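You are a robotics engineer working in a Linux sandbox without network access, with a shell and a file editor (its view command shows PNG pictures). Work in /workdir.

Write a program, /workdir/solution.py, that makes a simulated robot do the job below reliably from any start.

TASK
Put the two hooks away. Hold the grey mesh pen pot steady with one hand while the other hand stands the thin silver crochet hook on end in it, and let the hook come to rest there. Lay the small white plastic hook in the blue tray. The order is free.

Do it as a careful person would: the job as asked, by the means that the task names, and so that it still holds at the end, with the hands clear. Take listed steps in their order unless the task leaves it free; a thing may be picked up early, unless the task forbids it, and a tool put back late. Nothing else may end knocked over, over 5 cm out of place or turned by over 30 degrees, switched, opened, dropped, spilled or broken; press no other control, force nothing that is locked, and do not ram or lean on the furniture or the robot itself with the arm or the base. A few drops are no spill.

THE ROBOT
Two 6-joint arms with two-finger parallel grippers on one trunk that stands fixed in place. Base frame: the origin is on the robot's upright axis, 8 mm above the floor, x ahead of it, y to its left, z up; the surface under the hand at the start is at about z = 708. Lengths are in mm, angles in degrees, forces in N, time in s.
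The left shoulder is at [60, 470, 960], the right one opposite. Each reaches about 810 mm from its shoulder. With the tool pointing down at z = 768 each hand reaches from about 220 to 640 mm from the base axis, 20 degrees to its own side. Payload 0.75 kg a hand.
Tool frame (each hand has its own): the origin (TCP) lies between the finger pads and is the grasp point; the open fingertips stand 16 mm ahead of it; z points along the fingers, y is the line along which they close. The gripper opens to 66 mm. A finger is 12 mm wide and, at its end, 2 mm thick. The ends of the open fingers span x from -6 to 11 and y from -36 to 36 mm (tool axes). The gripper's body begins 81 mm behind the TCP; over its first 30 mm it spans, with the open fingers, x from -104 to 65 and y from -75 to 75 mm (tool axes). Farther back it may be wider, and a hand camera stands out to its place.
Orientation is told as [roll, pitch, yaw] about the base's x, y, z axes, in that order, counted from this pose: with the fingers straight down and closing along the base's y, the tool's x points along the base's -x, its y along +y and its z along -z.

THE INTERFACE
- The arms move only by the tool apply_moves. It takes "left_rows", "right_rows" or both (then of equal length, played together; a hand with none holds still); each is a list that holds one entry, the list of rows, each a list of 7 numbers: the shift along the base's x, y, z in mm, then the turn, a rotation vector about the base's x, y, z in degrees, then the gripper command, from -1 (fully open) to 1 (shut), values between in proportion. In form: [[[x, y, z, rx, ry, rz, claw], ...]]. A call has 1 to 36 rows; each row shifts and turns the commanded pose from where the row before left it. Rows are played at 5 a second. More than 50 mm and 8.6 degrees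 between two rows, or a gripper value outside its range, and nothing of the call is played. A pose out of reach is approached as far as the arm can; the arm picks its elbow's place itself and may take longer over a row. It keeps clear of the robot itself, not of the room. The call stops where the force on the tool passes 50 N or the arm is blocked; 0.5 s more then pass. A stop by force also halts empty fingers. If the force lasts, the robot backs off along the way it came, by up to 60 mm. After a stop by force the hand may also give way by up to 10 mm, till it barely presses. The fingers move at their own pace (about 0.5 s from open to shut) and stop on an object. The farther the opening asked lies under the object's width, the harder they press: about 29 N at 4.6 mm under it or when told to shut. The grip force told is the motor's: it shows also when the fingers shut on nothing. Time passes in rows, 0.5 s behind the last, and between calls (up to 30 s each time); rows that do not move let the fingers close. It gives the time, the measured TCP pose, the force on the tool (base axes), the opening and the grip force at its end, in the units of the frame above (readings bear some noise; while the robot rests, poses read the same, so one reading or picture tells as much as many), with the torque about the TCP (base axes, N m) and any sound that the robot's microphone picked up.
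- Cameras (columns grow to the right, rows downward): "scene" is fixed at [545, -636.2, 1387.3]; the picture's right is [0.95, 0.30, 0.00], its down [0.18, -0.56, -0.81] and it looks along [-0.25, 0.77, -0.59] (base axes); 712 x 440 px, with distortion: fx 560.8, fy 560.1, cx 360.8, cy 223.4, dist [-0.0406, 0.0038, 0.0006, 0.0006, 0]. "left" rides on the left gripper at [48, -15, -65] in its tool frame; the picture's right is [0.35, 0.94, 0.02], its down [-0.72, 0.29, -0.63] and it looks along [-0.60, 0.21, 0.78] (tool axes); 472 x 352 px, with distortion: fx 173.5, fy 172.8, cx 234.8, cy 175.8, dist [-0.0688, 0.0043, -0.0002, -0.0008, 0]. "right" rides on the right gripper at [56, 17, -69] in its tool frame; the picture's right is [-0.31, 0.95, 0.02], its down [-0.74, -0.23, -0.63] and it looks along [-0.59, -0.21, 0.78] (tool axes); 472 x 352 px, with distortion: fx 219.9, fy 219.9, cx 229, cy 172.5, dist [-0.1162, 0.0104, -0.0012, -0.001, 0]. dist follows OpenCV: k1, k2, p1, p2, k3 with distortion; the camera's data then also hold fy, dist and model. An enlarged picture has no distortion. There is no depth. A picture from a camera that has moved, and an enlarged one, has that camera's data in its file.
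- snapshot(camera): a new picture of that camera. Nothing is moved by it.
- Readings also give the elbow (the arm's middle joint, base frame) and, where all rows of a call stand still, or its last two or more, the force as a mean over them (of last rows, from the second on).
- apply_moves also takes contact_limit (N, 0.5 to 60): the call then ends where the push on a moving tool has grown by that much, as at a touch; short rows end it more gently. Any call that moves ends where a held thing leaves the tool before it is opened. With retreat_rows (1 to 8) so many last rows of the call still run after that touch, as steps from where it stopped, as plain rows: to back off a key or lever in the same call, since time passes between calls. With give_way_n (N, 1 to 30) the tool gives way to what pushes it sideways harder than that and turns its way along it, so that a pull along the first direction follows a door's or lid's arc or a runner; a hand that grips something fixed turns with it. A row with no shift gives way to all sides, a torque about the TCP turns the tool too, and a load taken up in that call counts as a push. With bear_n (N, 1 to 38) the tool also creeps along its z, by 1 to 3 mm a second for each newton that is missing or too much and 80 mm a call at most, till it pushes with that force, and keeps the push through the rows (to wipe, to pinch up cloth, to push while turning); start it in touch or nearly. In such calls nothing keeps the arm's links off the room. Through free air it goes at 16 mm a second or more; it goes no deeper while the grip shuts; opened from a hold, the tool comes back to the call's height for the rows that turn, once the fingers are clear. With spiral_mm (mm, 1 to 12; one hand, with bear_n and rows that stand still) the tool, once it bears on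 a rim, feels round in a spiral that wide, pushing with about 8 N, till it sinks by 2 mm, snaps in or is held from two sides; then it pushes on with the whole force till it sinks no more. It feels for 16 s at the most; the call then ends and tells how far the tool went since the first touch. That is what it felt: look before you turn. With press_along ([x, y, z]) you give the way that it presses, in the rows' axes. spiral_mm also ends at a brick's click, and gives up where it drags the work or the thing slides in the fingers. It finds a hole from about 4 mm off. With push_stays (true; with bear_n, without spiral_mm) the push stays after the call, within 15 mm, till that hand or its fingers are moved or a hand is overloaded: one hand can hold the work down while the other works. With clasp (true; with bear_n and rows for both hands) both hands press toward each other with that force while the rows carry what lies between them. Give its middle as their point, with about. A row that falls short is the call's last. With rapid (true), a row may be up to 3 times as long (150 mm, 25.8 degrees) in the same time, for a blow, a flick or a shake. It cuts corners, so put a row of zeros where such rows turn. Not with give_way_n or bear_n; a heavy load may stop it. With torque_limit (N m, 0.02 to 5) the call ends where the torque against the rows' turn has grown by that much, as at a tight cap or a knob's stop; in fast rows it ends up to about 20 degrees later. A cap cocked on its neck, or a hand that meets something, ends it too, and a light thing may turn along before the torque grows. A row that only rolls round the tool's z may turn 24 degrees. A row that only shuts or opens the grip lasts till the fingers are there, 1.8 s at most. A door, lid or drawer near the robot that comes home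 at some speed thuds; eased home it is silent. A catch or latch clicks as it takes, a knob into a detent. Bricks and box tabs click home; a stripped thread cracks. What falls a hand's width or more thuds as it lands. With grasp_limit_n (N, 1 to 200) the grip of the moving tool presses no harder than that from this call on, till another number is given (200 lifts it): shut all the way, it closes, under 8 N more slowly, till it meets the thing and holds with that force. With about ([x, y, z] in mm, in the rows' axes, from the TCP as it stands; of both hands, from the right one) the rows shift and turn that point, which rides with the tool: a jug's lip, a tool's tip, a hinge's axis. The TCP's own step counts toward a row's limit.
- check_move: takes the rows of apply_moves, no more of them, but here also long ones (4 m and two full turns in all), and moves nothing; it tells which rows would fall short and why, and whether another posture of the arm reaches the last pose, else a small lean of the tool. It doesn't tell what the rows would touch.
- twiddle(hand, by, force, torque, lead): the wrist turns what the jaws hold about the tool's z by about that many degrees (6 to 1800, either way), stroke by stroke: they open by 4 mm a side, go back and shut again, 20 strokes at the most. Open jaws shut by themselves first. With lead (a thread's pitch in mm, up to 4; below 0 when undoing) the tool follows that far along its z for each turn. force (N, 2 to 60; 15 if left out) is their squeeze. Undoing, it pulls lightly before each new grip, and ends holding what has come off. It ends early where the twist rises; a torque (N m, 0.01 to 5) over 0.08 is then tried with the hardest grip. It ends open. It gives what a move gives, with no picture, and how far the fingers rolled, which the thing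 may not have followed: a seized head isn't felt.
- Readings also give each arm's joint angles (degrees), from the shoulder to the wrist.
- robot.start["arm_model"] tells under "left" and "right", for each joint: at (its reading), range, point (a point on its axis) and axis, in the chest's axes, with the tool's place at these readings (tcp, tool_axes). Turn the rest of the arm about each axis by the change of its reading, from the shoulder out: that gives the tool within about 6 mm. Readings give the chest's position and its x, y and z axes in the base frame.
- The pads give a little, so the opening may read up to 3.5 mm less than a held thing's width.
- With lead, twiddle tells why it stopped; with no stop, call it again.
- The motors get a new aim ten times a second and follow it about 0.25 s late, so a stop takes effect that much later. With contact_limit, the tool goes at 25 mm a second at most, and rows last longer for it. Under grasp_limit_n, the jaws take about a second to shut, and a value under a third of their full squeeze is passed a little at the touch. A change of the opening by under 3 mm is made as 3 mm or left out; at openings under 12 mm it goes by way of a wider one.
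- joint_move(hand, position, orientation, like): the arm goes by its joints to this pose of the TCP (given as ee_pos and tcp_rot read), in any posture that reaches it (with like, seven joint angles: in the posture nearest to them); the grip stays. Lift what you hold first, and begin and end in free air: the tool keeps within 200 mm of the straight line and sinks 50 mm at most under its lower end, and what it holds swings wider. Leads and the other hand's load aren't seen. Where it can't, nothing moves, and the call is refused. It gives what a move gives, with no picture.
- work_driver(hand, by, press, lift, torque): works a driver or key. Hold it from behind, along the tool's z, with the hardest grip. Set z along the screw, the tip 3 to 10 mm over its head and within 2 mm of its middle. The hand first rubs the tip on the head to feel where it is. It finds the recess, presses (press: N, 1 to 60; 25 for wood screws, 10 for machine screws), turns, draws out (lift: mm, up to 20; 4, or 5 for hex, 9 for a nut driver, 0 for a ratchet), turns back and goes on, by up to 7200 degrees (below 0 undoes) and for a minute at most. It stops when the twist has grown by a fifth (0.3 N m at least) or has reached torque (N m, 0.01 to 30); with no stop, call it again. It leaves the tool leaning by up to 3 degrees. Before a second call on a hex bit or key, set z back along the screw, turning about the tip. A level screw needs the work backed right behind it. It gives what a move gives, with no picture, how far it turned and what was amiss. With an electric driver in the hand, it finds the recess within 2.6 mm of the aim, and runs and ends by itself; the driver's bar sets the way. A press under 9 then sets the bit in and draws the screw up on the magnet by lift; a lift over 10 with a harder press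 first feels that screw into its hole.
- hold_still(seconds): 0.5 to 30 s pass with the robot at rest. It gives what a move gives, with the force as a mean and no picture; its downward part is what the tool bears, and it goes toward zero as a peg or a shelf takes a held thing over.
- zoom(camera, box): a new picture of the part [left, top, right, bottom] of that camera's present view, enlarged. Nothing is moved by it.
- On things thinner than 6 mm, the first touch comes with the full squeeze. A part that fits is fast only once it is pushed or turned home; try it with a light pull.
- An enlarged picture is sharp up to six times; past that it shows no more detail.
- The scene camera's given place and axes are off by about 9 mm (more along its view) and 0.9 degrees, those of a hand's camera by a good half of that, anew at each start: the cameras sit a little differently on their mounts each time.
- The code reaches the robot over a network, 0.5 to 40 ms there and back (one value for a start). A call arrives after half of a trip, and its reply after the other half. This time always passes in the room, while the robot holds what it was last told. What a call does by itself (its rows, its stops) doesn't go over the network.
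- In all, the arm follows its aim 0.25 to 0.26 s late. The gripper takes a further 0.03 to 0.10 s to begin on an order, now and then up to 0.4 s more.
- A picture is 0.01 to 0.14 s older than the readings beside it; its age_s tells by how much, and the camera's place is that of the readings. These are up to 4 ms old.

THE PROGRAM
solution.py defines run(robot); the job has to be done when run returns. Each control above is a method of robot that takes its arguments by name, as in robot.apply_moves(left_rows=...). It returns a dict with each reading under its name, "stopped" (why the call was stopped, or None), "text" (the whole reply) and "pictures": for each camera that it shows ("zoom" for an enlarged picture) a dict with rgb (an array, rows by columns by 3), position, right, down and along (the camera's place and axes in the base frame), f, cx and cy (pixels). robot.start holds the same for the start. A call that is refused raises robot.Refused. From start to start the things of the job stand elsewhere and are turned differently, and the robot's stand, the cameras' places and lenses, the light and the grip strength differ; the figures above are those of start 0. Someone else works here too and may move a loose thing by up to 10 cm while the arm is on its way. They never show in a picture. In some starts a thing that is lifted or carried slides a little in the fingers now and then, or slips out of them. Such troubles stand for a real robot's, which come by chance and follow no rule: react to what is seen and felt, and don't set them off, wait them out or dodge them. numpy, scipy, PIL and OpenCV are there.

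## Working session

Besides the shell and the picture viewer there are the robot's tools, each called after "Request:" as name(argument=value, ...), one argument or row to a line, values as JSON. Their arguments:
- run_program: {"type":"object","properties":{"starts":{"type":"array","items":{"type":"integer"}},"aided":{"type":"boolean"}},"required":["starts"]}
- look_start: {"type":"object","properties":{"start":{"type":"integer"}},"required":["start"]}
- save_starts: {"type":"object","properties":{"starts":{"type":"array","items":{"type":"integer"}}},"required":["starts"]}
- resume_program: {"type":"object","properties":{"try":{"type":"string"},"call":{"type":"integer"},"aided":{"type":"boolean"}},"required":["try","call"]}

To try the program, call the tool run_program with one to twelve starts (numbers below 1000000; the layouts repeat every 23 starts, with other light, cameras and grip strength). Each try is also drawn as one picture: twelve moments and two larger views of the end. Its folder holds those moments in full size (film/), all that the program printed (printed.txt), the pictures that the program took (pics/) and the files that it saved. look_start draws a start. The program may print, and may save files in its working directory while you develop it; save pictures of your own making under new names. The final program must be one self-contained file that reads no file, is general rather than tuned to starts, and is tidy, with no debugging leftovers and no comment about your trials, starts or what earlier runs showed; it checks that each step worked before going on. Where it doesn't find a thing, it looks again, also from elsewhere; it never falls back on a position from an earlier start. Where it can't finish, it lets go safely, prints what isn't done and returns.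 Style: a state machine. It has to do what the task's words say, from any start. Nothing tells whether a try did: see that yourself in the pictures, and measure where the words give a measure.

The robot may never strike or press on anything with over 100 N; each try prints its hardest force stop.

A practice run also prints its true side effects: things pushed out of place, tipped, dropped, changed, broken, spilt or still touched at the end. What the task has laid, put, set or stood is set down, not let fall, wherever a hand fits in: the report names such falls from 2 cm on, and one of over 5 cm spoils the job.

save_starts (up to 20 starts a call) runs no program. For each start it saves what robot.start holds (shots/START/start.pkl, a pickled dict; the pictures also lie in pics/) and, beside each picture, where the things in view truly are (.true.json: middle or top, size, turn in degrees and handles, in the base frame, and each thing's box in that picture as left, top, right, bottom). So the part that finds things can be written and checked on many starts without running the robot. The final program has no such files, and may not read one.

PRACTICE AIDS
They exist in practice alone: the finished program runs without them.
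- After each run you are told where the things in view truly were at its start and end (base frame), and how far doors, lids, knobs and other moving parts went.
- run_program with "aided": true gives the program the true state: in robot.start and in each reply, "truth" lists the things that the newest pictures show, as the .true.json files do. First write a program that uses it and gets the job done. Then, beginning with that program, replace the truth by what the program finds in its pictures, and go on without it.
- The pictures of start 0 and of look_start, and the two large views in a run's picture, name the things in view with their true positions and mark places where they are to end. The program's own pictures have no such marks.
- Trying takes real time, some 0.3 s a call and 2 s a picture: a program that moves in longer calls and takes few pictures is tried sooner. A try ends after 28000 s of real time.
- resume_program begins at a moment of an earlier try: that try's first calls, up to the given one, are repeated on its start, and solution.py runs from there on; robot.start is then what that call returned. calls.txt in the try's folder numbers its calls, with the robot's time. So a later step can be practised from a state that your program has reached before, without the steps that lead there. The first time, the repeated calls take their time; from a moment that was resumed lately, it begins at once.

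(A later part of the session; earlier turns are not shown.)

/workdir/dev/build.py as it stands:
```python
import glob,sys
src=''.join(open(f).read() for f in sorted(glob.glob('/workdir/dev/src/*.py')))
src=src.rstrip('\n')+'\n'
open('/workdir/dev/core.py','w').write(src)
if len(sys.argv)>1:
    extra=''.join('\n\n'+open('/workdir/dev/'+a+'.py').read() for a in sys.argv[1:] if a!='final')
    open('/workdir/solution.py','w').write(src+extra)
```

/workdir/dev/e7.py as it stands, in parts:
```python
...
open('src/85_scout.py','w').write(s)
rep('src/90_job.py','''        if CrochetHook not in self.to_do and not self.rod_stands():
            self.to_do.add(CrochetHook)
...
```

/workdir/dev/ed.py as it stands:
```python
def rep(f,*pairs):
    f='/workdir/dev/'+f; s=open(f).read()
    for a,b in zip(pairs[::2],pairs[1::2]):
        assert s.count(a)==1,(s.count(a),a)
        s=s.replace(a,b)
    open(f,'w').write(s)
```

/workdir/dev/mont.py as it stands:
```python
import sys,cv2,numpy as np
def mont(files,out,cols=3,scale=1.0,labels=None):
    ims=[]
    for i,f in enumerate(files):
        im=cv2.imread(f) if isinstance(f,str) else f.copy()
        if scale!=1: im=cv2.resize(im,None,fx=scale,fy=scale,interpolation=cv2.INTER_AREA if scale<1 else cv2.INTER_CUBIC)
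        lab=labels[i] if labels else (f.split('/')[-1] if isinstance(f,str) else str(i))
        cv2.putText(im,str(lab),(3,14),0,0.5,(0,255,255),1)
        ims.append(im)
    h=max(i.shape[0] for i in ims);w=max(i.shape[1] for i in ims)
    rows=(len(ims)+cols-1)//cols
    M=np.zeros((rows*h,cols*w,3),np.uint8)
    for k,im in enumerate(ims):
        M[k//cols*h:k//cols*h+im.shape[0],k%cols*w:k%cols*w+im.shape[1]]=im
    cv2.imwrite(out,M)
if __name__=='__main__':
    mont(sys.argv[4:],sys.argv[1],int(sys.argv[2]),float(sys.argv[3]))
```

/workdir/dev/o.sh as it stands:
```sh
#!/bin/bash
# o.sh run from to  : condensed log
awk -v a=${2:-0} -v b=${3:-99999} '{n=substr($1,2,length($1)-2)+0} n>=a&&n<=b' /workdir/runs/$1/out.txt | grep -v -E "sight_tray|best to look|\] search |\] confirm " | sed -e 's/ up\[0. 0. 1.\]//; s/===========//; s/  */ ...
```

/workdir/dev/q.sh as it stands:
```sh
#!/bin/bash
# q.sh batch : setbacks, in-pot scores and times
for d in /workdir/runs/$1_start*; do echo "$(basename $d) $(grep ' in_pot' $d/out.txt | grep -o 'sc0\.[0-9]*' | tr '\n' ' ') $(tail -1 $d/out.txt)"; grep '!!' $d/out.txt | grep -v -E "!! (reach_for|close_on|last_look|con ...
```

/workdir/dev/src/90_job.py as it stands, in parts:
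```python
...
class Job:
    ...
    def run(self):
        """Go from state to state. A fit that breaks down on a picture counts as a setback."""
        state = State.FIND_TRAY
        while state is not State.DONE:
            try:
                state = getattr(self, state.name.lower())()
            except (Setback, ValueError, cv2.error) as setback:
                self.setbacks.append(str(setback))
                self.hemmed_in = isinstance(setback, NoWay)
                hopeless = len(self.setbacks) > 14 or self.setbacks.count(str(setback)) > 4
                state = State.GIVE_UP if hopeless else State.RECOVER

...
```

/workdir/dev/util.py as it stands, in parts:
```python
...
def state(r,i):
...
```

View /workdir/runs/028_start1007/film.png

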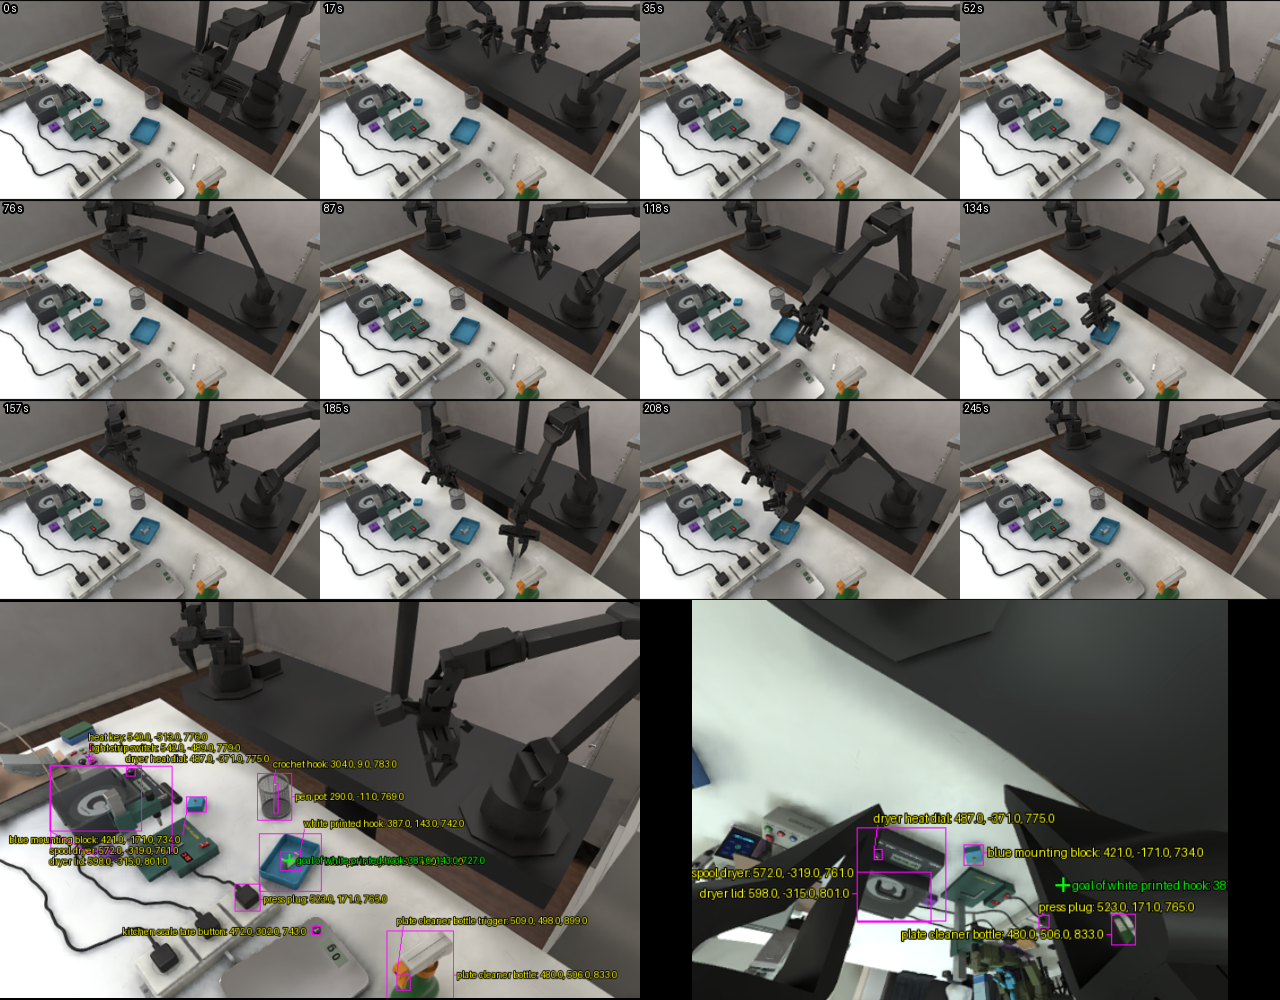

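```bash
cd /workdir/runs && ls 028_start1006 028_start1006/film && sed -n '60,66p' 028_start1006/calls.txt | cut -c1-200; cat 028_*/printed.txt | wc -c; grep -l -i -E "left the|leav|stop" 028_*/calls.txt
```

```text
028_start1006:
calls.txt
film
film.png
pics
printed.txt
solution.py

028_start1006/film:
00_0s.png
01_18s.png
02_38s.png
03_70s.png
04_104s.png
05_128s.png
06_160s.png
07_189s.png
08_243s.png
09_298s.png
10_352s.png
11_428s.png
60 113.8 s zoom
61 114.4 s zoom
62 114.9 s zoom
63 127.5 s zoom
64 132.0 s apply_moves
65 132.7 s apply_moves
66 132.8 s zoom
0
```

```bash
cd /workdir/dev && cat > ends.py <<'EOF'
from util import *
ims=[];labs=[]
for d in sorted(glob.glob(f'/workdir/runs/{sys.argv[1]}_*')):
    fs=sorted(glob.glob(d+'/pics/*.png')); ims.append(cv2.resize(cv2.imread(fs[-1]),(472,352))); labs.append(d.split('start')[1])
    sc=[f for f in fs[-4:] if cv2.imread(f).shape[1]>600]; ims.append(cv2.resize(cv2.imread(fs[-2]),(472,352))); labs.append('')
mont(ims,'/workdir/tmp/a.png',6,0.5,labs)
EOF
python3 ends.py 028; python3 - <<'EOF'
import sys; sys.path.insert(0,'/workdir/dev')
from util import *
fs=sorted(glob.glob('/workdir/runs/028_start1006/pics/*.png')); fs=[f for f in fs[38:] if cv2.imread(f).shape[1]<600]
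print(len(fs))
fs=fs[:42]
mont([cv2.resize(cv2.imread(f),(472,352)) for f in fs],'/workdir/tmp/b.png',7,0.42,[os.path.basename(f)[:3] for f in fs])
EOF
```

```text
20
```

View /workdir/tmp/a.png

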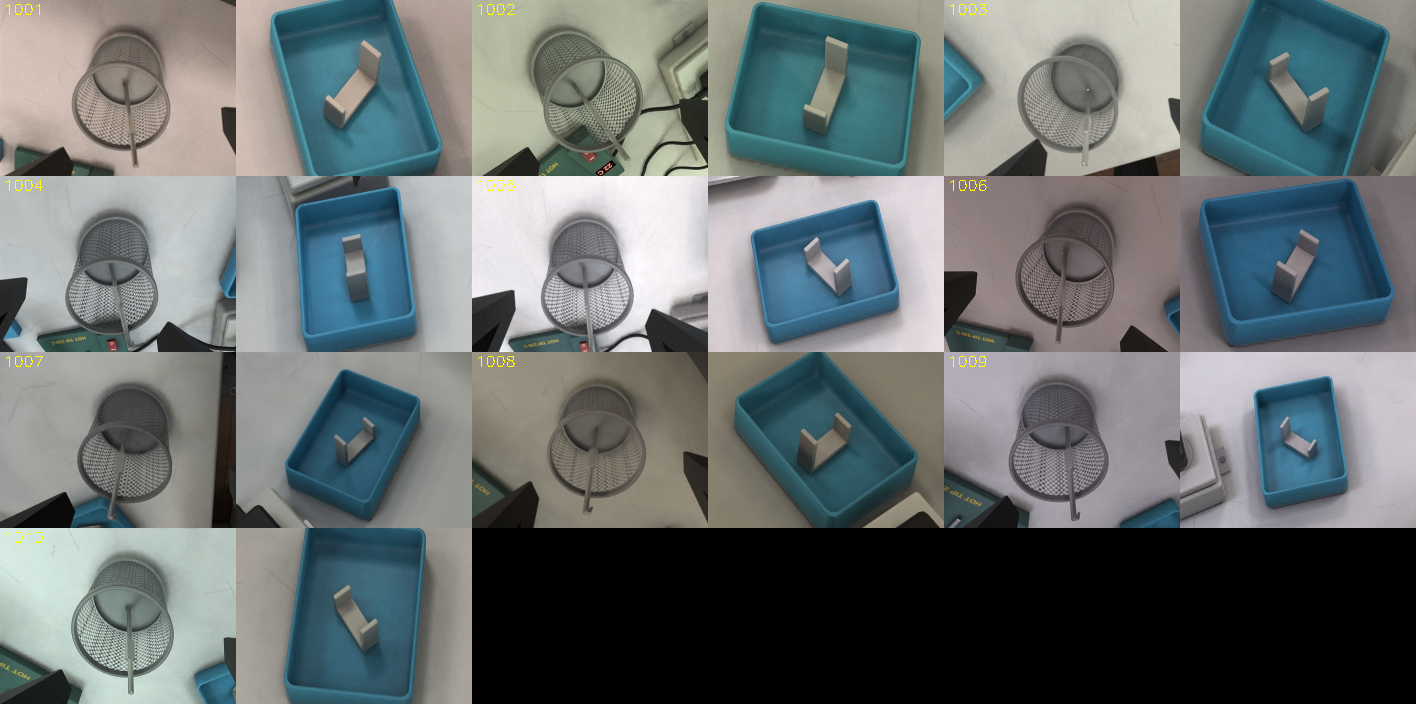

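View /workdir/tmp/b.png

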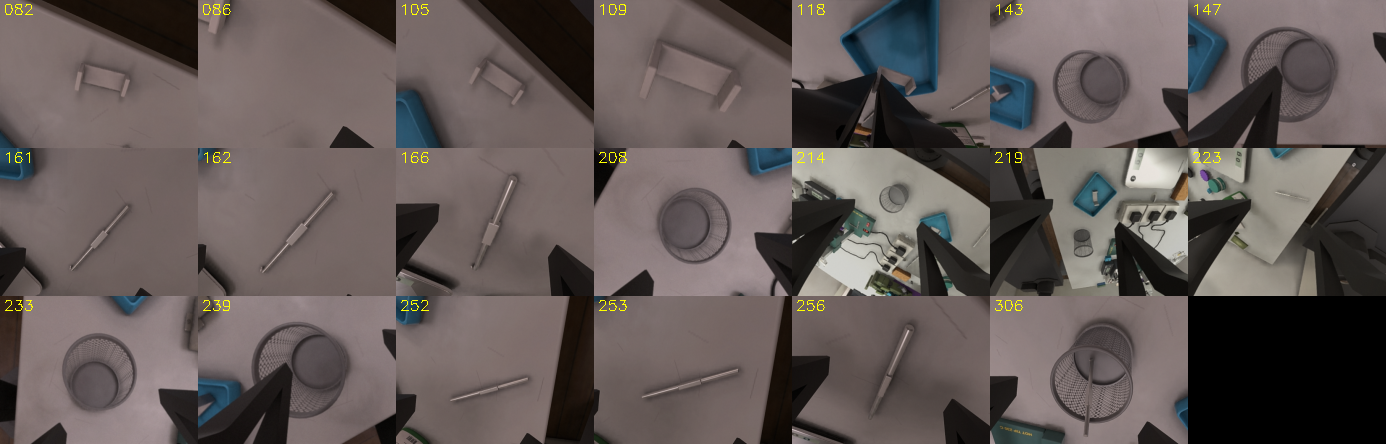

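```bash
cd /workdir/dev && python3 - <<'EOF'
from ed import rep
rep('src/90_job.py',
'''                self.setbacks.append(str(setback))
''','''                print(f"Setback in {state.name}: {setback}.")
                self.setbacks.append(str(setback))
''')
EOF
python3 build.py devlog trace
```

```text
(no output)
```

Request:
run_program(
  starts=[1006],
  aided=true,
)

```text
start 1006: the program ran to its end; ended at 290 s after 185 calls; force stops 0; side effects: none; picture: runs/029_start1006/film.png
truly, at the start (base frame, mm): pen pot middle [363.0, 46.0, 852.0], turned 148.0 degrees; crochet hook middle [387.0, 438.0, 804.0], turned -101.0 degrees; pot top [363.0, 46.0, 806.0], turned 148.0 degrees; white printed hook middle [265.0, 363.0, 817.0], turned 99.0 degrees; blue parts tray top [407.0, 254.0, 805.0], turned 143.0 degrees; plate cleaner bottle trigger middle [548.0, 525.0, 991.0], turned to -0.0 degrees (shut 0.0, open 20.0); plate cleaner bottle middle [523.0, 545.0, 920.0], turned 141.0 degrees; press heater switch middle [556.0, -20.0, 837.0], turned to -12.0 degrees (shut -12.0, open 12.0); blue parts tray middle [407.0, 254.0, 816.0], turned -127.0 degrees; press cord middle [588.0, 77.0, 822.0]; press plug middle [579.0, 185.0, 846.0], turned 0.0 degrees; press handle middle [627.0, -104.0, 951.0], slid to -0.0 (shut 0.0, open 47.0); insert press middle [617.0, -83.0, 914.0], turned 0.0 degrees; blue mounting block middle [549.0, -209.0, 812.0], turned 0.0 degrees; kitchen scale tare button middle [535.0, 321.0, 822.0], slid to -0.0 (shut 0.0, open 2.0); teal glue applicator middle [590.0, 594.0, 838.0], turned -56.0 degrees
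truly, at the end (base frame, mm): pen pot middle [338.0, -44.0, 852.0], turned 150.0 degrees; crochet hook middle [360.0, -29.0, 867.0], turned -98.0 degrees; pot top [338.0, -44.0, 806.0], turned 150.0 degrees; white printed hook middle [411.0, 253.0, 821.0], turned 99.0 degrees; blue parts tray top [408.0, 254.0, 805.0], turned 143.0 degrees; blue parts tray middle [408.0, 254.0, 816.0], turned -127.0 degrees; kitchen scale tare button middle [535.0, 321.0, 822.0], slid to -0.0 (shut 0.0, open 2.0); plate cleaner bottle trigger middle [548.0, 525.0, 991.0], turned to -0.0 degrees (shut 0.0, open 20.0); plate cleaner bottle middle [523.0, 545.0, 920.0], turned 141.0 degrees; dryer heat dial middle [563.0, -406.0, 856.0], turned to 0.0 degrees (shut 0.0, open 90.0); blue mounting block middle [549.0, -209.0, 812.0], turned 0.0 degrees
truly, parts that move: plate cleaner bottle trigger turns from 0 (shut) to 20 (open) degrees: -0 at the start, -0 to -0 on the way, -0 at the end; press heater switch turns from -12 (shut) to 12 (open) degrees: -12 at the start, -12 to -12 on the way, -12 at the end; press handle slides from 0 (shut) to 47 (open) mm: -0 at the start, -0 to -0 on the way, -0 at the end; kitchen scale tare button slides from 0 (shut) to 2 (open) mm: -0 at the start, -0 to -0 on the way, -0 at the end; brass insert slides from 0 (shut) to 5 (open) mm: 0 at the start, 0 to 0 on the way, 0 at the end; dryer heat dial turns from 0 (shut) to 90 (open) degrees: 0 at the start, 0 to 0 on the way, 0 at the end; dryer lid turns from 0 (shut) to 100 (open) degrees: -0 at the start, -0 to -0 on the way, -0 at the end
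Setback in HOLD_POT: the pen pot is no longer under the hand.
```

```bash
cd /workdir/dev && ./o.sh 029_start1006 140 260 170 | grep -v -E "to see|follow_tray|white hook" | head -40; python3 build.py final
```

```text
[145] touch_down True off [-0. -0. -1.] steps [12.3 2.3 2.6 2.7 2.9 2. 0.1 -0. ] F [ 6.8 5.8 7.1 6.3 6.2 10. 19.3 14.8]
[146] close_on 200 -> None gap 4.0 at [335.4 417.5 818.3]
[147] pick_crochet_hook -> State.STAND_CROCHET_HOOK t=231.1
[147] best to stand the crochet hook in the pot -> <pose [375.1 -20.7 923.2] z[-0.5 -0.8 -0.2] gap34 cost1.2> 
[152] peek above rod err [ 0.9 -3.3 -0.9] [928.0, 1059.0] pot [337.0, -44.0, 852.0] 151.0 0 gap 4.0
[163] touch_down True off [ 0.2 -0.3 0.8] steps [ 5.3 3.1 2.4 3.1 1.8 3.1 1.8 2.9 0.4 -0. ] F [4.1 3.4 4.3 3.9 4.8 3.3 3.8 4.2 4.2 5.7 7.2]
[170] stand_crochet_hook -> State.RELEASE_POT t=263.5
[176] release_pot -> State.SURVEY t=276.1
[180] examine scene 15 -> <pen pot [342.7 -48.4 855.3] yaw0 s104.9 sc0.78 err [ 4.7 -4.4 3.3]> 
[184] examine right 15 -> <pen pot [338. -50.1 853.7] yaw0 s101.6 sc0.63 err [-0. -6.1 1.7]> 
[184] in_pot right <crochet hook [357.2 -38.9 866.5] yaw45 up[0.9 0. 0.4] s101.6 sc0.61 err [-2.8 -9.9 -0.5]>
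[185] rod_in_pot right -> True 
[185] survey -> State.CHOOSE t=289.9
[185] choose -> State.DONE t=289.9
[185] real 356 cpu 52 rss 230
```

```bash
cd /workdir/dev && python3 build.py devlog trace
```

```text
(no output)
```

Request:
run_program(
  starts=[2000,2001,2002,2003,2004,2005,2006,2007,2008,2009],
  aided=true,
)

```text
start 2000: the program ran to its end; ended at 438 s after 271 calls; force stops 0; side effects: none; picture: runs/030_start2000/film.png
truly, at the start (base frame, mm): pen pot middle [626.0, 269.0, 866.0], turned 75.0 degrees; crochet hook middle [403.0, 573.0, 817.0], turned -2.0 degrees; pot top [626.0, 269.0, 818.0], turned 75.0 degrees; white printed hook middle [355.0, 481.0, 830.0], turned -153.0 degrees; blue parts tray top [541.0, 416.0, 817.0], turned -79.0 degrees; blue parts tray middle [541.0, 416.0, 828.0], turned 11.0 degrees; kitchen scale tare button middle [634.0, 505.0, 835.0], slid to -0.0 (shut 0.0, open 2.0); press plug middle [694.0, 373.0, 859.0], turned 7.0 degrees; press cord middle [716.0, 266.0, 835.0]
truly, at the end (base frame, mm): pen pot middle [629.0, 270.0, 866.0], turned 69.0 degrees; crochet hook middle [645.0, 290.0, 880.0], turned -107.0 degrees; pot top [629.0, 270.0, 818.0], turned 69.0 degrees; white printed hook middle [540.0, 413.0, 834.0], turned -138.0 degrees; blue parts tray top [541.0, 416.0, 817.0], turned -79.0 degrees; blue parts tray middle [541.0, 416.0, 828.0], turned 11.0 degrees
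truly, parts that move: kitchen scale tare button slides from 0 (shut) to 2 (open) mm: -0 at the start, -0 to -0 on the way, -0 at the end; press handle slides from 0 (shut) to 47 (open) mm: -0 at the start, -0 to -0 on the way, -0 at the end; dryer start key slides from 0 (shut) to 2 (open) mm: -0 at the start, -0 to -0 on the way, -0 at the end; brass insert slides from 0 (shut) to 6 (open) mm: 0 at the start, 0 to 0 on the way, 0 at the end; dryer heat dial turns from 0 (shut) to 90 (open) degrees: 0 at the start, 0 to 0 on the way, 0 at the end; press heater switch turns from -12 (shut) to 12 (open) degrees: -12 at the start, -12 to -12 on the way, -12 at the end; plate cleaner bottle trigger turns from 0 (shut) to 20 (open) degrees: -0 at the start, -0 to -0 on the way, -0 at the end

start 2001: the program ran to its end; ended at 261 s after 153 calls; force stops 0; side effects: none; picture: runs/030_start2001/film.png
truly, at the start (base frame, mm): pen pot middle [298.0, -66.0, 758.0], turned -126.0 degrees; crochet hook middle [622.0, 141.0, 710.0], turned -93.0 degrees; pot top [298.0, -66.0, 712.0], turned -126.0 degrees; white printed hook middle [523.0, 180.0, 723.0], turned 51.0 degrees; blue parts tray top [450.0, 9.0, 710.0], turned 156.0 degrees; blue parts tray middle [450.0, 9.0, 720.0], turned -114.0 degrees; press handle middle [461.0, -350.0, 842.0], slid to -0.0 (shut 0.0, open 42.0); kitchen scale tare button middle [651.0, 12.0, 726.0], slid to -0.0 (shut 0.0, open 2.0); plate cleaner bottle trigger middle [819.0, 123.0, 877.0], turned to -0.0 degrees (shut 0.0, open 20.0); plate cleaner bottle middle [806.0, 149.0, 814.0], turned 117.0 degrees; press plug middle [598.0, -127.0, 747.0], turned -41.0 degrees
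truly, at the end (base frame, mm): pen pot middle [295.0, -65.0, 758.0], turned -122.0 degrees; crochet hook middle [295.0, -64.0, 762.0], turned 9.0 degrees; pot top [295.0, -65.0, 712.0], turned -122.0 degrees; white printed hook middle [449.0, 6.0, 727.0], turned 50.0 degrees; blue parts tray top [450.0, 9.0, 710.0], turned 156.0 degrees; dryer start key middle [319.0, -423.0, 747.0], slid to -0.0 (shut 0.0, open 1.0); dryer heat dial middle [239.0, -516.0, 757.0], turned to 0.0 degrees (shut 0.0, open 90.0); blue mounting block middle [346.0, -375.0, 717.0], turned -41.0 degrees; press handle middle [461.0, -350.0, 842.0], slid to -0.0 (shut 0.0, open 42.0); spool dryer middle [335.0, -528.0, 743.0], turned -41.0 degrees; dryer lid middle [358.0, -542.0, 783.0], turned to -0.0 degrees (shut 0.0, open 100.0); press heater switch middle [462.0, -252.0, 739.0], turned to -12.0 degrees (shut -12.0, open 12.0); grey filament spool middle [361.0, -545.0, 736.0], turned -121.0 degrees; insert press middle [466.0, -330.0, 809.0], turned -41.0 degrees; purple mounting block middle [485.0, -471.0, 717.0], turned -41.0 degrees; filament guide tube middle [356.0, -704.0, 911.0]
truly, parts that move: press handle slides from 0 (shut) to 42 (open) mm: -0 at the start, -0 to -0 on the way, -0 at the end; kitchen scale tare button slides from 0 (shut) to 2 (open) mm: -0 at the start, -0 to -0 on the way, -0 at the end; plate cleaner bottle trigger turns from 0 (shut) to 20 (open) degrees: -0 at the start, -0 to -0 on the way, -0 at the end; dryer start key slides from 0 (shut) to 1 (open) mm: -0 at the start, -0 to -0 on the way, -0 at the end; dryer heat dial turns from 0 (shut) to 90 (open) degrees: 0 at the start, 0 to 0 on the way, 0 at the end; dryer lid turns from 0 (shut)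 to 100 (open) degrees: -0 at the start, -0 to -0 on the way, -0 at the end; light strip switch turns from -12 (shut) to 12 (open) degrees: 12 at the start, 12 to 12 on the way, 12 at the end; heat key slides from 0 (shut) to 1 (open) mm: -0 at the start, -0 to -0 on the way, -0 at the end

start 2002: the program ran to its end; ended at 366 s after 209 calls; force stops 0; side effects: none; picture: runs/030_start2002/film.png
truly, at the start (base frame, mm): pen pot middle [465.0, -125.0, 857.0], turned -134.0 degrees; crochet hook middle [370.0, 457.0, 806.0], turned -132.0 degrees; pot top [465.0, -125.0, 807.0], turned -134.0 degrees; white printed hook middle [319.0, 211.0, 819.0], turned 62.0 degrees; blue parts tray top [442.0, 162.0, 806.0], turned -93.0 degrees; plate cleaner bottle trigger middle [610.0, 563.0, 993.0], turned to -0.0 degrees (shut 0.0, open 20.0); plate cleaner bottle middle [587.0, 540.0, 922.0], turned -135.0 degrees; kitchen scale tare button middle [579.0, 232.0, 823.0], slid to -0.0 (shut 0.0, open 2.0); kitchen scale middle [654.0, 310.0, 812.0], turned -77.0 degrees; blue parts tray middle [442.0, 162.0, 817.0], turned -3.0 degrees; lid middle [716.0, 483.0, 844.0], turned -48.0 degrees; bed glue pot middle [716.0, 483.0, 824.0], turned -48.0 degrees; teal glue applicator middle [680.0, 607.0, 842.0], turned -32.0 degrees; blue misprinted cube middle [723.0, 562.0, 811.0], turned 122.0 degrees; press plug middle [641.0, 125.0, 847.0], turned 2.0 degrees; white printed plaque middle [586.0, 721.0, 809.0], turned -31.0 degrees
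truly, at the end (base frame, mm): pen pot middle [463.0, -126.0, 857.0], turned -132.0 degrees; crochet hook middle [483.0, -105.0, 873.0], turned -65.0 degrees; pot top [463.0, -126.0, 807.0], turned -132.0 degrees; white printed hook middle [443.0, 160.0, 823.0], turned 62.0 degrees; blue parts tray top [442.0, 162.0, 806.0], turned -93.0 degrees; plate cleaner bottle middle [587.0, 540.0, 922.0], turned -135.0 degrees; plate cleaner bottle trigger middle [610.0, 563.0, 993.0], turned to -0.0 degrees (shut 0.0, open 20.0); blue parts tray middle [442.0, 162.0, 817.0], turned -3.0 degrees; kitchen scale tare button middle [579.0, 232.0, 823.0], slid to -0.0 (shut 0.0, open 2.0); kitchen scale middle [654.0, 310.0, 812.0], turned -77.0 degrees
truly, parts that move: plate cleaner bottle trigger turns from 0 (shut) to 20 (open) degrees: -0 at the start, -0 to -0 on the way, -0 at the end; kitchen scale tare button slides from 0 (shut) to 2 (open) mm: -0 at the start, -0 to -0 on the way, -0 at the end; press handle slides from 0 (shut) to 47 (open) mm: -0 at the start, -0 to -0 on the way, -0 at the end; press heater switch turns from -12 (shut) to 12 (open) degrees: -12 at the start, -12 to -12 on the way, -12 at the end; dryer start key slides from 0 (shut) to 2 (open) mm: -0 at the start, -0 to -0 on the way, -0 at the end; dryer heat dial turns from 0 (shut) to 90 (open) degrees: 0 at the start, 0 to 0 on the way, 0 at the end

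start 2003: the program ran to its end; ended at 277 s after 171 calls; force stops 0; side effects: none; picture: runs/030_start2003/film.png
truly, at the start (base frame, mm): pen pot middle [411.0, -107.0, 869.0], turned 72.0 degrees; crochet hook middle [437.0, 359.0, 819.0], turned 151.0 degrees; pot top [411.0, -107.0, 820.0], turned 72.0 degrees; white printed hook middle [332.0, 411.0, 832.0], turned -7.0 degrees; blue parts tray top [406.0, 129.0, 819.0], turned -91.0 degrees; blue parts tray middle [406.0, 129.0, 830.0], turned -1.0 degrees; plate cleaner bottle trigger middle [604.0, 543.0, 1009.0], turned to -0.0 degrees (shut 0.0, open 20.0); plate cleaner bottle middle [574.0, 556.0, 936.0], turned 156.0 degrees; kitchen scale tare button middle [560.0, 259.0, 836.0], slid to -0.0 (shut 0.0, open 2.0); press heater switch middle [617.0, -64.0, 852.0], turned to -12.0 degrees (shut -12.0, open 12.0); kitchen scale middle [636.0, 338.0, 826.0], turned -77.0 degrees; lid middle [670.0, 511.0, 859.0], turned -45.0 degrees; press plug middle [624.0, 146.0, 861.0], turned 5.0 degrees; press cord middle [642.0, 37.0, 837.0]; bed glue pot middle [670.0, 511.0, 839.0], turned -45.0 degrees; press handle middle [696.0, -143.0, 969.0], slid to -0.0 (shut 0.0, open 48.0)
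truly, at the end (base frame, mm): pen pot middle [410.0, -106.0, 869.0], turned 74.0 degrees; crochet hook middle [405.0, -79.0, 884.0], turned -31.0 degrees; pot top [410.0, -106.0, 820.0], turned 74.0 degrees; white printed hook middle [406.0, 129.0, 836.0], turned -7.0 degrees; blue parts tray top [406.0, 129.0, 819.0], turned -91.0 degrees; blue parts tray middle [406.0, 129.0, 830.0], turned -1.0 degrees; kitchen scale tare button middle [560.0, 259.0, 836.0], slid to -0.0 (shut 0.0, open 2.0); plate cleaner bottle middle [574.0, 556.0, 936.0], turned 156.0 degrees; blue mounting block middle [569.0, -265.0, 827.0], turned 37.0 degrees; plate cleaner bottle trigger middle [604.0, 543.0, 1009.0], turned to -0.0 degrees (shut 0.0, open 20.0)
truly, parts that move: plate cleaner bottle trigger turns from 0 (shut) to 20 (open) degrees: -0 at the start, -0 to -0 on the way, -0 at the end; kitchen scale tare button slides from 0 (shut) to 2 (open) mm: -0 at the start, -0 to -0 on the way, -0 at the end; press heater switch turns from -12 (shut) to 12 (open) degrees: -12 at the start, -12 to -12 on the way, -12 at the end; press handle slides from 0 (shut) to 48 (open) mm: -0 at the start, -0 to -0 on the way, -0 at the end; brass insert slides from 0 (shut) to 6 (open) mm: 0 at the start, 0 to 0 on the way, 0 at the end

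start 2004: the program ran to its end; ended at 276 s after 180 calls; force stops 0; side effects: none; picture: runs/030_start2004/film.png
truly, at the start (base frame, mm): pen pot middle [369.0, -120.0, 873.0], turned 8.0 degrees; crochet hook middle [350.0, 376.0, 821.0], turned -61.0 degrees; pot top [369.0, -120.0, 822.0], turned 8.0 degrees; white printed hook middle [337.0, 157.0, 835.0], turned 132.0 degrees; blue parts tray top [476.0, 144.0, 822.0], turned -165.0 degrees; blue parts tray middle [475.0, 144.0, 833.0], turned -75.0 degrees; press heater switch middle [586.0, -77.0, 854.0], turned to -12.0 degrees (shut -12.0, open 12.0); kitchen scale tare button middle [542.0, 268.0, 838.0], slid to -0.0 (shut 0.0, open 2.0); press cord middle [611.0, 24.0, 839.0]; press plug middle [595.0, 133.0, 863.0], turned 4.0 degrees; press handle middle [664.0, -157.0, 970.0], slid to -0.0 (shut 0.0, open 48.0); plate cleaner bottle middle [556.0, 556.0, 938.0], turned -168.0 degrees; insert press middle [652.0, -137.0, 933.0], turned 4.0 degrees; kitchen scale middle [629.0, 334.0, 828.0], turned -86.0 degrees; blue mounting block middle [591.0, -270.0, 829.0], turned 4.0 degrees
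truly, at the end (base frame, mm): pen pot middle [368.0, -122.0, 873.0], turned 7.0 degrees; crochet hook middle [361.0, -93.0, 889.0], turned -47.0 degrees; pot top [368.0, -122.0, 822.0], turned 7.0 degrees; white printed hook middle [473.0, 143.0, 840.0], turned 129.0 degrees; blue parts tray top [476.0, 144.0, 822.0], turned -165.0 degrees; blue parts tray middle [476.0, 144.0, 833.0], turned -75.0 degrees; kitchen scale tare button middle [542.0, 268.0, 838.0], slid to -0.0 (shut 0.0, open 2.0); plate cleaner bottle middle [556.0, 556.0, 938.0], turned -168.0 degrees; blue mounting block middle [591.0, -270.0, 829.0], turned 4.0 degrees
truly, parts that move: press heater switch turns from -12 (shut) to 12 (open) degrees: -12 at the start, -12 to -12 on the way, -12 at the end; kitchen scale tare button slides from 0 (shut) to 2 (open) mm: -0 at the start, -0 to -0 on the way, -0 at the end; press handle slides from 0 (shut) to 48 (open) mm: -0 at the start, -0 to -0 on the way, -0 at the end; dryer lid turns from 0 (shut) to 100 (open) degrees: -0 at the start, -0 to -0 on the way, -0 at the end; dryer heat dial turns from 0 (shut) to 90 (open) degrees: 0 at the start, 0 to 0 on the way, 0 at the end
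Setback in PICK_WHITE_HOOK: the white hook is no longer under the hand.

start 2005: the program ran to its end; ended at 282 s after 173 calls; force stops 0; side effects: none; picture: runs/030_start2005/film.png
truly, at the start (base frame, mm): pen pot middle [411.0, 42.0, 771.0], turned -34.0 degrees; crochet hook middle [399.0, 481.0, 729.0], turned 38.0 degrees; pot top [411.0, 42.0, 730.0], turned -34.0 degrees; white printed hook middle [296.0, 427.0, 740.0], turned 151.0 degrees; blue parts tray top [444.0, 221.0, 729.0], turned -85.0 degrees; plate cleaner bottle trigger middle [580.0, 508.0, 897.0], turned to -0.0 degrees (shut 0.0, open 20.0); press heater switch middle [549.0, 34.0, 759.0], turned to -12.0 degrees (shut -12.0, open 12.0); press handle middle [613.0, -41.0, 862.0], slid to -0.0 (shut 0.0, open 42.0); plate cleaner bottle middle [553.0, 520.0, 833.0], turned 156.0 degrees; blue parts tray middle [444.0, 221.0, 739.0], turned 5.0 degrees; blue mounting block middle [542.0, -136.0, 736.0], turned 0.0 degrees; insert press middle [603.0, -22.0, 828.0], turned 0.0 degrees; press cord middle [577.0, 122.0, 745.0]; dryer start key middle [554.0, -190.0, 766.0], slid to -0.0 (shut 0.0, open 1.0); kitchen scale tare button middle [518.0, 330.0, 745.0], slid to -0.0 (shut 0.0, open 2.0); press plug middle [569.0, 219.0, 766.0], turned 0.0 degrees
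truly, at the end (base frame, mm): pen pot middle [408.0, 40.0, 771.0], turned -30.0 degrees; crochet hook middle [408.0, 65.0, 785.0], turned 162.0 degrees; pot top [408.0, 40.0, 730.0], turned -30.0 degrees; white printed hook middle [442.0, 221.0, 744.0], turned 151.0 degrees; blue parts tray top [444.0, 220.0, 729.0], turned -85.0 degrees; blue parts tray middle [444.0, 220.0, 739.0], turned 5.0 degrees; kitchen scale tare button middle [518.0, 330.0, 745.0], slid to -0.0 (shut 0.0, open 2.0); dryer heat dial middle [555.0, -314.0, 776.0], turned to 0.0 degrees (shut 0.0, open 90.0); plate cleaner bottle middle [553.0, 520.0, 833.0], turned 156.0 degrees; plate cleaner bottle trigger middle [580.0, 508.0, 897.0], turned to -0.0 degrees (shut 0.0, open 20.0); press plug middle [569.0, 219.0, 766.0], turned 0.0 degrees; dryer start key middle [554.0, -190.0, 766.0], slid to -0.0 (shut 0.0, open 1.0)
truly, parts that move: plate cleaner bottle trigger turns from 0 (shut) to 20 (open) degrees: -0 at the start, -0 to -0 on the way, -0 at the end; press heater switch turns from -12 (shut) to 12 (open) degrees: -12 at the start, -12 to -12 on the way, -12 at the end; press handle slides from 0 (shut) to 42 (open) mm: -0 at the start, -0 to -0 on the way, -0 at the end; dryer start key slides from 0 (shut) to 1 (open) mm: -0 at the start, -0 to -0 on the way, -0 at the end; kitchen scale tare button slides from 0 (shut) to 2 (open) mm: -0 at the start, -0 to -0 on the way, -0 at the end; dryer lid turns from 0 (shut) to 100 (open) degrees: -0 at the start, -0 to -0 on the way, -0 at the end; dryer heat dial turns from 0 (shut) to 90 (open) degrees: 0 at the start, 0 to 0 on the way, 0 at the end; brass insert slides from 0 (shut) to 5 (open) mm: 0 at the start, 0 to 0 on the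 way, 0 at the end

start 2006: the program ran to its end; ended at 263 s after 165 calls; force stops 0; side effects: none; picture: runs/030_start2006/film.png
truly, at the start (base frame, mm): pen pot middle [361.0, -43.0, 833.0], turned 125.0 degrees; crochet hook middle [353.0, 443.0, 789.0], turned -8.0 degrees; pot top [361.0, -43.0, 790.0], turned 125.0 degrees; white printed hook middle [345.0, 318.0, 801.0], turned -120.0 degrees; blue parts tray top [456.0, 209.0, 789.0], turned -69.0 degrees; plate cleaner bottle trigger middle [559.0, 509.0, 971.0], turned to -0.0 degrees (shut 0.0, open 20.0); plate cleaner bottle middle [535.0, 489.0, 901.0], turned -139.0 degrees; blue parts tray middle [456.0, 209.0, 800.0], turned 21.0 degrees; press heater switch middle [589.0, -50.0, 821.0], turned to -12.0 degrees (shut -12.0, open 12.0); kitchen scale tare button middle [545.0, 281.0, 806.0], slid to -0.0 (shut 0.0, open 2.0); press cord middle [613.0, 47.0, 807.0]; press plug middle [597.0, 151.0, 829.0], turned 4.0 degrees; press handle middle [664.0, -127.0, 932.0], slid to -0.0 (shut 0.0, open 46.0); insert press middle [652.0, -107.0, 896.0], turned 4.0 degrees; kitchen scale middle [629.0, 344.0, 795.0], turned -86.0 degrees; blue mounting block middle [594.0, -234.0, 796.0], turned 4.0 degrees
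truly, at the end (base frame, mm): pen pot middle [359.0, -44.0, 833.0], turned 127.0 degrees; crochet hook middle [380.0, -32.0, 846.0], turned -68.0 degrees; pot top [359.0, -44.0, 790.0], turned 127.0 degrees; white printed hook middle [459.0, 207.0, 804.0], turned -119.0 degrees; blue parts tray top [456.0, 209.0, 789.0], turned -69.0 degrees; blue parts tray middle [456.0, 209.0, 800.0], turned 21.0 degrees; plate cleaner bottle middle [535.0, 489.0, 901.0], turned -139.0 degrees; plate cleaner bottle trigger middle [559.0, 509.0, 971.0], turned to -0.0 degrees (shut 0.0, open 20.0); kitchen scale tare button middle [545.0, 281.0, 806.0], slid to -0.0 (shut 0.0, open 2.0)
truly, parts that move: plate cleaner bottle trigger turns from 0 (shut) to 20 (open) degrees: -0 at the start, -0 to -0 on the way, -0 at the end; press heater switch turns from -12 (shut) to 12 (open) degrees: -12 at the start, -12 to -12 on the way, -12 at the end; kitchen scale tare button slides from 0 (shut) to 2 (open) mm: -0 at the start, -0 to -0 on the way, -0 at the end; press handle slides from 0 (shut) to 46 (open) mm: -0 at the start, -0 to -0 on the way, -0 at the end; dryer lid turns from 0 (shut) to 100 (open) degrees: -0 at the start, -0 to -0 on the way, -0 at the end; dryer start key slides from 0 (shut) to 2 (open) mm: -0 at the start, -0 to -0 on the way, -0 at the end; brass insert slides from 0 (shut) to 5 (open) mm: 0 at the start, 0 to 0 on the way, 0 at the end

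start 2007: the program ran to its end; ended at 357 s after 235 calls; force stops 0; side effects: none; picture: runs/030_start2007/film.png
truly, at the start (base frame, mm): pen pot middle [426.0, -48.0, 873.0], turned -71.0 degrees; crochet hook middle [330.0, 404.0, 824.0], turned -88.0 degrees; pot top [426.0, -48.0, 826.0], turned -71.0 degrees; white printed hook middle [312.0, 327.0, 838.0], turned 65.0 degrees; blue parts tray top [332.0, 168.0, 825.0], turned 33.0 degrees; plate cleaner bottle trigger middle [508.0, 522.0, 1015.0], turned to -0.0 degrees (shut 0.0, open 20.0); plate cleaner bottle middle [488.0, 495.0, 942.0], turned -127.0 degrees; dryer heat dial middle [550.0, -470.0, 878.0], turned to 0.0 degrees (shut 0.0, open 90.0); light strip switch middle [617.0, -599.0, 882.0], turned to 12.0 degrees (shut -12.0, open 12.0); heat key middle [615.0, -626.0, 879.0], slid to -0.0 (shut 0.0, open 2.0); home key middle [615.0, -653.0, 879.0], slid to -0.0 (shut 0.0, open 2.0); stop key middle [616.0, -680.0, 879.0], slid to -0.0 (shut 0.0, open 2.0); model dial middle [641.0, -616.0, 889.0], turned to 0.0 degrees (shut 0.0, open 90.0); print key middle [616.0, -707.0, 879.0], slid to -0.0 (shut 0.0, open 2.0); printer power switch middle [644.0, -701.0, 882.0], turned to 12.0 degrees (shut -12.0, open 12.0); teal glue applicator middle [564.0, 566.0, 857.0], turned 37.0 degrees
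truly, at the end (base frame, mm): pen pot middle [425.0, -48.0, 873.0], turned -68.0 degrees; crochet hook middle [445.0, -37.0, 887.0], turned -168.0 degrees; pot top [425.0, -48.0, 826.0], turned -68.0 degrees; white printed hook middle [335.0, 166.0, 842.0], turned 66.0 degrees; blue parts tray top [332.0, 168.0, 825.0], turned 33.0 degrees; blue parts tray middle [332.0, 168.0, 837.0], turned 123.0 degrees; blue mounting block middle [477.0, -296.0, 832.0], turned -22.0 degrees; plate cleaner bottle middle [488.0, 495.0, 942.0], turned -127.0 degrees; plate cleaner bottle trigger middle [508.0, 522.0, 1015.0], turned to -0.0 degrees (shut 0.0, open 20.0); dryer start key middle [550.0, -331.0, 867.0], slid to -0.0 (shut 0.0, open 2.0); kitchen scale tare button middle [518.0, 217.0, 842.0], slid to -0.0 (shut 0.0, open 2.0); dryer heat dial middle [550.0, -470.0, 878.0], turned to 0.0 degrees (shut 0.0, open 90.0); kitchen scale middle [580.0, 307.0, 831.0], turned -68.0 degrees
truly, parts that move: plate cleaner bottle trigger turns from 0 (shut) to 20 (open) degrees: -0 at the start, -0 to -0 on the way, -0 at the end; dryer heat dial turns from 0 (shut) to 90 (open) degrees: 0 at the start, 0 to 0 on the way, 0 at the end; light strip switch turns from -12 (shut) to 12 (open) degrees: 12 at the start, 12 to 12 on the way, 12 at the end; heat key slides from 0 (shut) to 2 (open) mm: -0 at the start, -0 to -0 on the way, -0 at the end; home key slides from 0 (shut) to 2 (open) mm: -0 at the start, -0 to -0 on the way, -0 at the end; stop key slides from 0 (shut) to 2 (open) mm: -0 at the start, -0 to -0 on the way, -0 at the end; model dial turns from 0 (shut) to 90 (open) degrees: 0 at the start, 0 to 0 on the way, 0 at the end; print key slides from 0 (shut)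 to 2 (open) mm: -0 at the start, -0 to -0 on the way, -0 at the end
Setback in PICK_WHITE_HOOK: the white hook is no longer under the hand.
Setback in PICK_CROCHET_HOOK: the left arm stopped in row 5 (left hand): the held thing left the tool; the commanded pose is now the measured one.

start 2008: the program ran to its end; ended at 437 s after 253 calls; force stops 0; side effects: none; picture: runs/030_start2008/film.png
truly, at the start (base frame, mm): pen pot middle [459.0, -111.0, 870.0], turned -10.0 degrees; crochet hook middle [494.0, 269.0, 824.0], turned -2.0 degrees; pot top [459.0, -111.0, 825.0], turned -10.0 degrees; white printed hook middle [403.0, 166.0, 836.0], turned -56.0 degrees; blue parts tray top [486.0, 67.0, 824.0], turned 19.0 degrees; blue parts tray middle [486.0, 67.0, 836.0], turned 109.0 degrees; kitchen scale tare button middle [642.0, 177.0, 842.0], slid to -0.0 (shut 0.0, open 2.0); press heater switch middle [622.0, -171.0, 857.0], turned to -12.0 degrees (shut -12.0, open 12.0); press plug middle [670.0, 33.0, 866.0], turned -7.0 degrees
truly, at the end (base frame, mm): pen pot middle [462.0, -110.0, 870.0], turned -12.0 degrees; crochet hook middle [444.0, -95.0, 884.0], turned -159.0 degrees; pot top [462.0, -110.0, 825.0], turned -12.0 degrees; white printed hook middle [487.0, 65.0, 840.0], turned -56.0 degrees; blue parts tray top [487.0, 66.0, 824.0], turned 19.0 degrees; blue parts tray middle [487.0, 66.0, 836.0], turned 109.0 degrees
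truly, parts that move: kitchen scale tare button slides from 0 (shut) to 2 (open) mm: -0 at the start, -0 to -0 on the way, -0 at the end; press heater switch turns from -12 (shut) to 12 (open) degrees: -12 at the start, -12 to -12 on the way, -12 at the end; press handle slides from 0 (shut) to 48 (open) mm: -0 at the start, -0 to -0 on the way, -0 at the end; brass insert slides from 0 (shut) to 6 (open) mm: 0 at the start, 0 to 0 on the way, 0 at the end; dryer start key slides from 0 (shut) to 2 (open) mm: -0 at the start, -0 to -0 on the way, -0 at the end; dryer lid turns from 0 (shut) to 100 (open) degrees: -0 at the start, -0 to -0 on the way, -0 at the end; plate cleaner bottle trigger turns from 0 (shut) to 20 (open) degrees: -0 at the start, -0 to -0 on the way, -0 at the end
Setback in PICK_CROCHET_HOOK: the crochet hook is no longer under the hand.
Setback in PICK_CROCHET_HOOK: no pose was found to grasp the crochet hook.

start 2009: the program ran to its end; ended at 305 s after 191 calls; force stops 0; side effects: none; picture: runs/030_start2009/film.png
truly, at the start (base frame, mm): pen pot middle [381.0, -21.0, 748.0], turned -178.0 degrees; crochet hook middle [284.0, 408.0, 707.0], turned 137.0 degrees; pot top [381.0, -21.0, 708.0], turned -178.0 degrees; white printed hook middle [350.0, 293.0, 718.0], turned 174.0 degrees; blue parts tray top [379.0, 173.0, 708.0], turned 17.0 degrees; plate cleaner bottle trigger middle [508.0, 523.0, 872.0], turned to -0.0 degrees (shut 0.0, open 20.0); press heater switch middle [492.0, -16.0, 736.0], turned to -12.0 degrees (shut -12.0, open 12.0); press handle middle [554.0, -91.0, 837.0], slid to -0.0 (shut 0.0, open 41.0); blue parts tray middle [379.0, 173.0, 718.0], turned 107.0 degrees; plate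 cleaner bottle middle [480.0, 519.0, 809.0], turned -173.0 degrees; press cord middle [521.0, 69.0, 723.0]; insert press middle [545.0, -72.0, 804.0], turned -1.0 degrees; press plug middle [515.0, 164.0, 744.0], turned -1.0 degrees; blue mounting block middle [484.0, -183.0, 714.0], turned -1.0 degrees; dryer start key middle [494.0, -235.0, 744.0], slid to -0.0 (shut 0.0, open 1.0); kitchen scale tare button middle [478.0, 285.0, 723.0], slid to -0.0 (shut 0.0, open 2.0)
truly, at the end (base frame, mm): pen pot middle [375.0, -20.0, 748.0], turned -165.0 degrees; crochet hook middle [386.0, -1.0, 760.0], turned -60.0 degrees; pot top [375.0, -20.0, 708.0], turned -165.0 degrees; white printed hook middle [380.0, 172.0, 722.0], turned 162.0 degrees; blue parts tray top [379.0, 173.0, 708.0], turned 17.0 degrees; blue parts tray middle [379.0, 173.0, 718.0], turned 107.0 degrees; dryer heat dial middle [493.0, -356.0, 753.0], turned to 0.0 degrees (shut 0.0, open 90.0); dryer start key middle [494.0, -235.0, 744.0], slid to -0.0 (shut 0.0, open 1.0); kitchen scale tare button middle [478.0, 285.0, 723.0], slid to -0.0 (shut 0.0, open 2.0); plate cleaner bottle trigger middle [508.0, 523.0, 872.0], turned to -0.0 degrees (shut 0.0, open 20.0); plate cleaner bottle middle [480.0, 519.0, 809.0], turned -173.0 degrees; brass insert middle [484.0, -183.0, 725.0], slid to 0.0 (shut 0.0, open 5.0); blue mounting block middle [484.0, -183.0, 714.0], turned -1.0 degrees; light strip switch middle [549.0, -467.0, 757.0], turned to 12.0 degrees (shut -12.0, open 12.0); spool dryer middle [573.0, -304.0, 740.0], turned -1.0 degrees; press plug middle [515.0, 164.0, 744.0], turned -1.0 degrees
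truly, parts that move: plate cleaner bottle trigger turns from 0 (shut) to 20 (open) degrees: -0 at the start, -0 to -0 on the way, -0 at the end; press heater switch turns from -12 (shut) to 12 (open) degrees: -12 at the start, -12 to -12 on the way, -12 at the end; press handle slides from 0 (shut) to 41 (open) mm: -0 at the start, -0 to -0 on the way, -0 at the end; dryer start key slides from 0 (shut) to 1 (open) mm: -0 at the start, -0 to -0 on the way, -0 at the end; kitchen scale tare button slides from 0 (shut) to 2 (open) mm: -0 at the start, -0 to -0 on the way, -0 at the end; dryer lid turns from 0 (shut) to 100 (open) degrees: -0 at the start, -0 to -0 on the way, -0 at the end; dryer heat dial turns from 0 (shut) to 90 (open) degrees: 0 at the start, 0 to 0 on the way, 0 at the end; brass insert slides from 0 (shut) to 5 (open) mm: 0 at the start, 0 to 0 on the way, 0 at the end
Setback in PICK_WHITE_HOOK: the white hook is no longer under the hand.
```

```bash
cd /workdir/dev && ./q.sh 030
```

```text
030_start2000 sc0.69 sc0.34 sc0.63  [271] real 599 cpu 85 rss 242
030_start2001 sc0.68  [153] real 397 cpu 51 rss 213
030_start2002 sc0.78  [209] real 600 cpu 142 rss 295
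030_start2003 sc0.71  [171] real 418 cpu 54 rss 218
030_start2004 sc0.69  [180] real 437 cpu 61 rss 232
[67] !! pick_white_hook -> Setback the white hook is no longer under the hand
030_start2005 sc0.65  [173] real 422 cpu 51 rss 200
030_start2006 sc0.69  [165] real 404 cpu 54 rss 209
030_start2007 sc0.72  [235] real 530 cpu 78 rss 273
[67] !! pick_white_hook -> Setback the white hook is no longer under the hand
[148] !! pick_crochet_hook -> Setback the left arm stopped in row 5 (left hand): the held thing left the tool; the commanded pose is now the measured one
030_start2008 sc0.69  [253] real 632 cpu 120 rss 284
[117] !! pick_crochet_hook -> Setback the crochet hook is no longer under the hand
[151] !! pick_crochet_hook -> NoWay no pose was found to grasp the crochet hook
030_start2009 sc0.65  [191] real 476 cpu 68 rss 230
[67] !! pick_white_hook -> Setback the white hook is no longer under the hand
```

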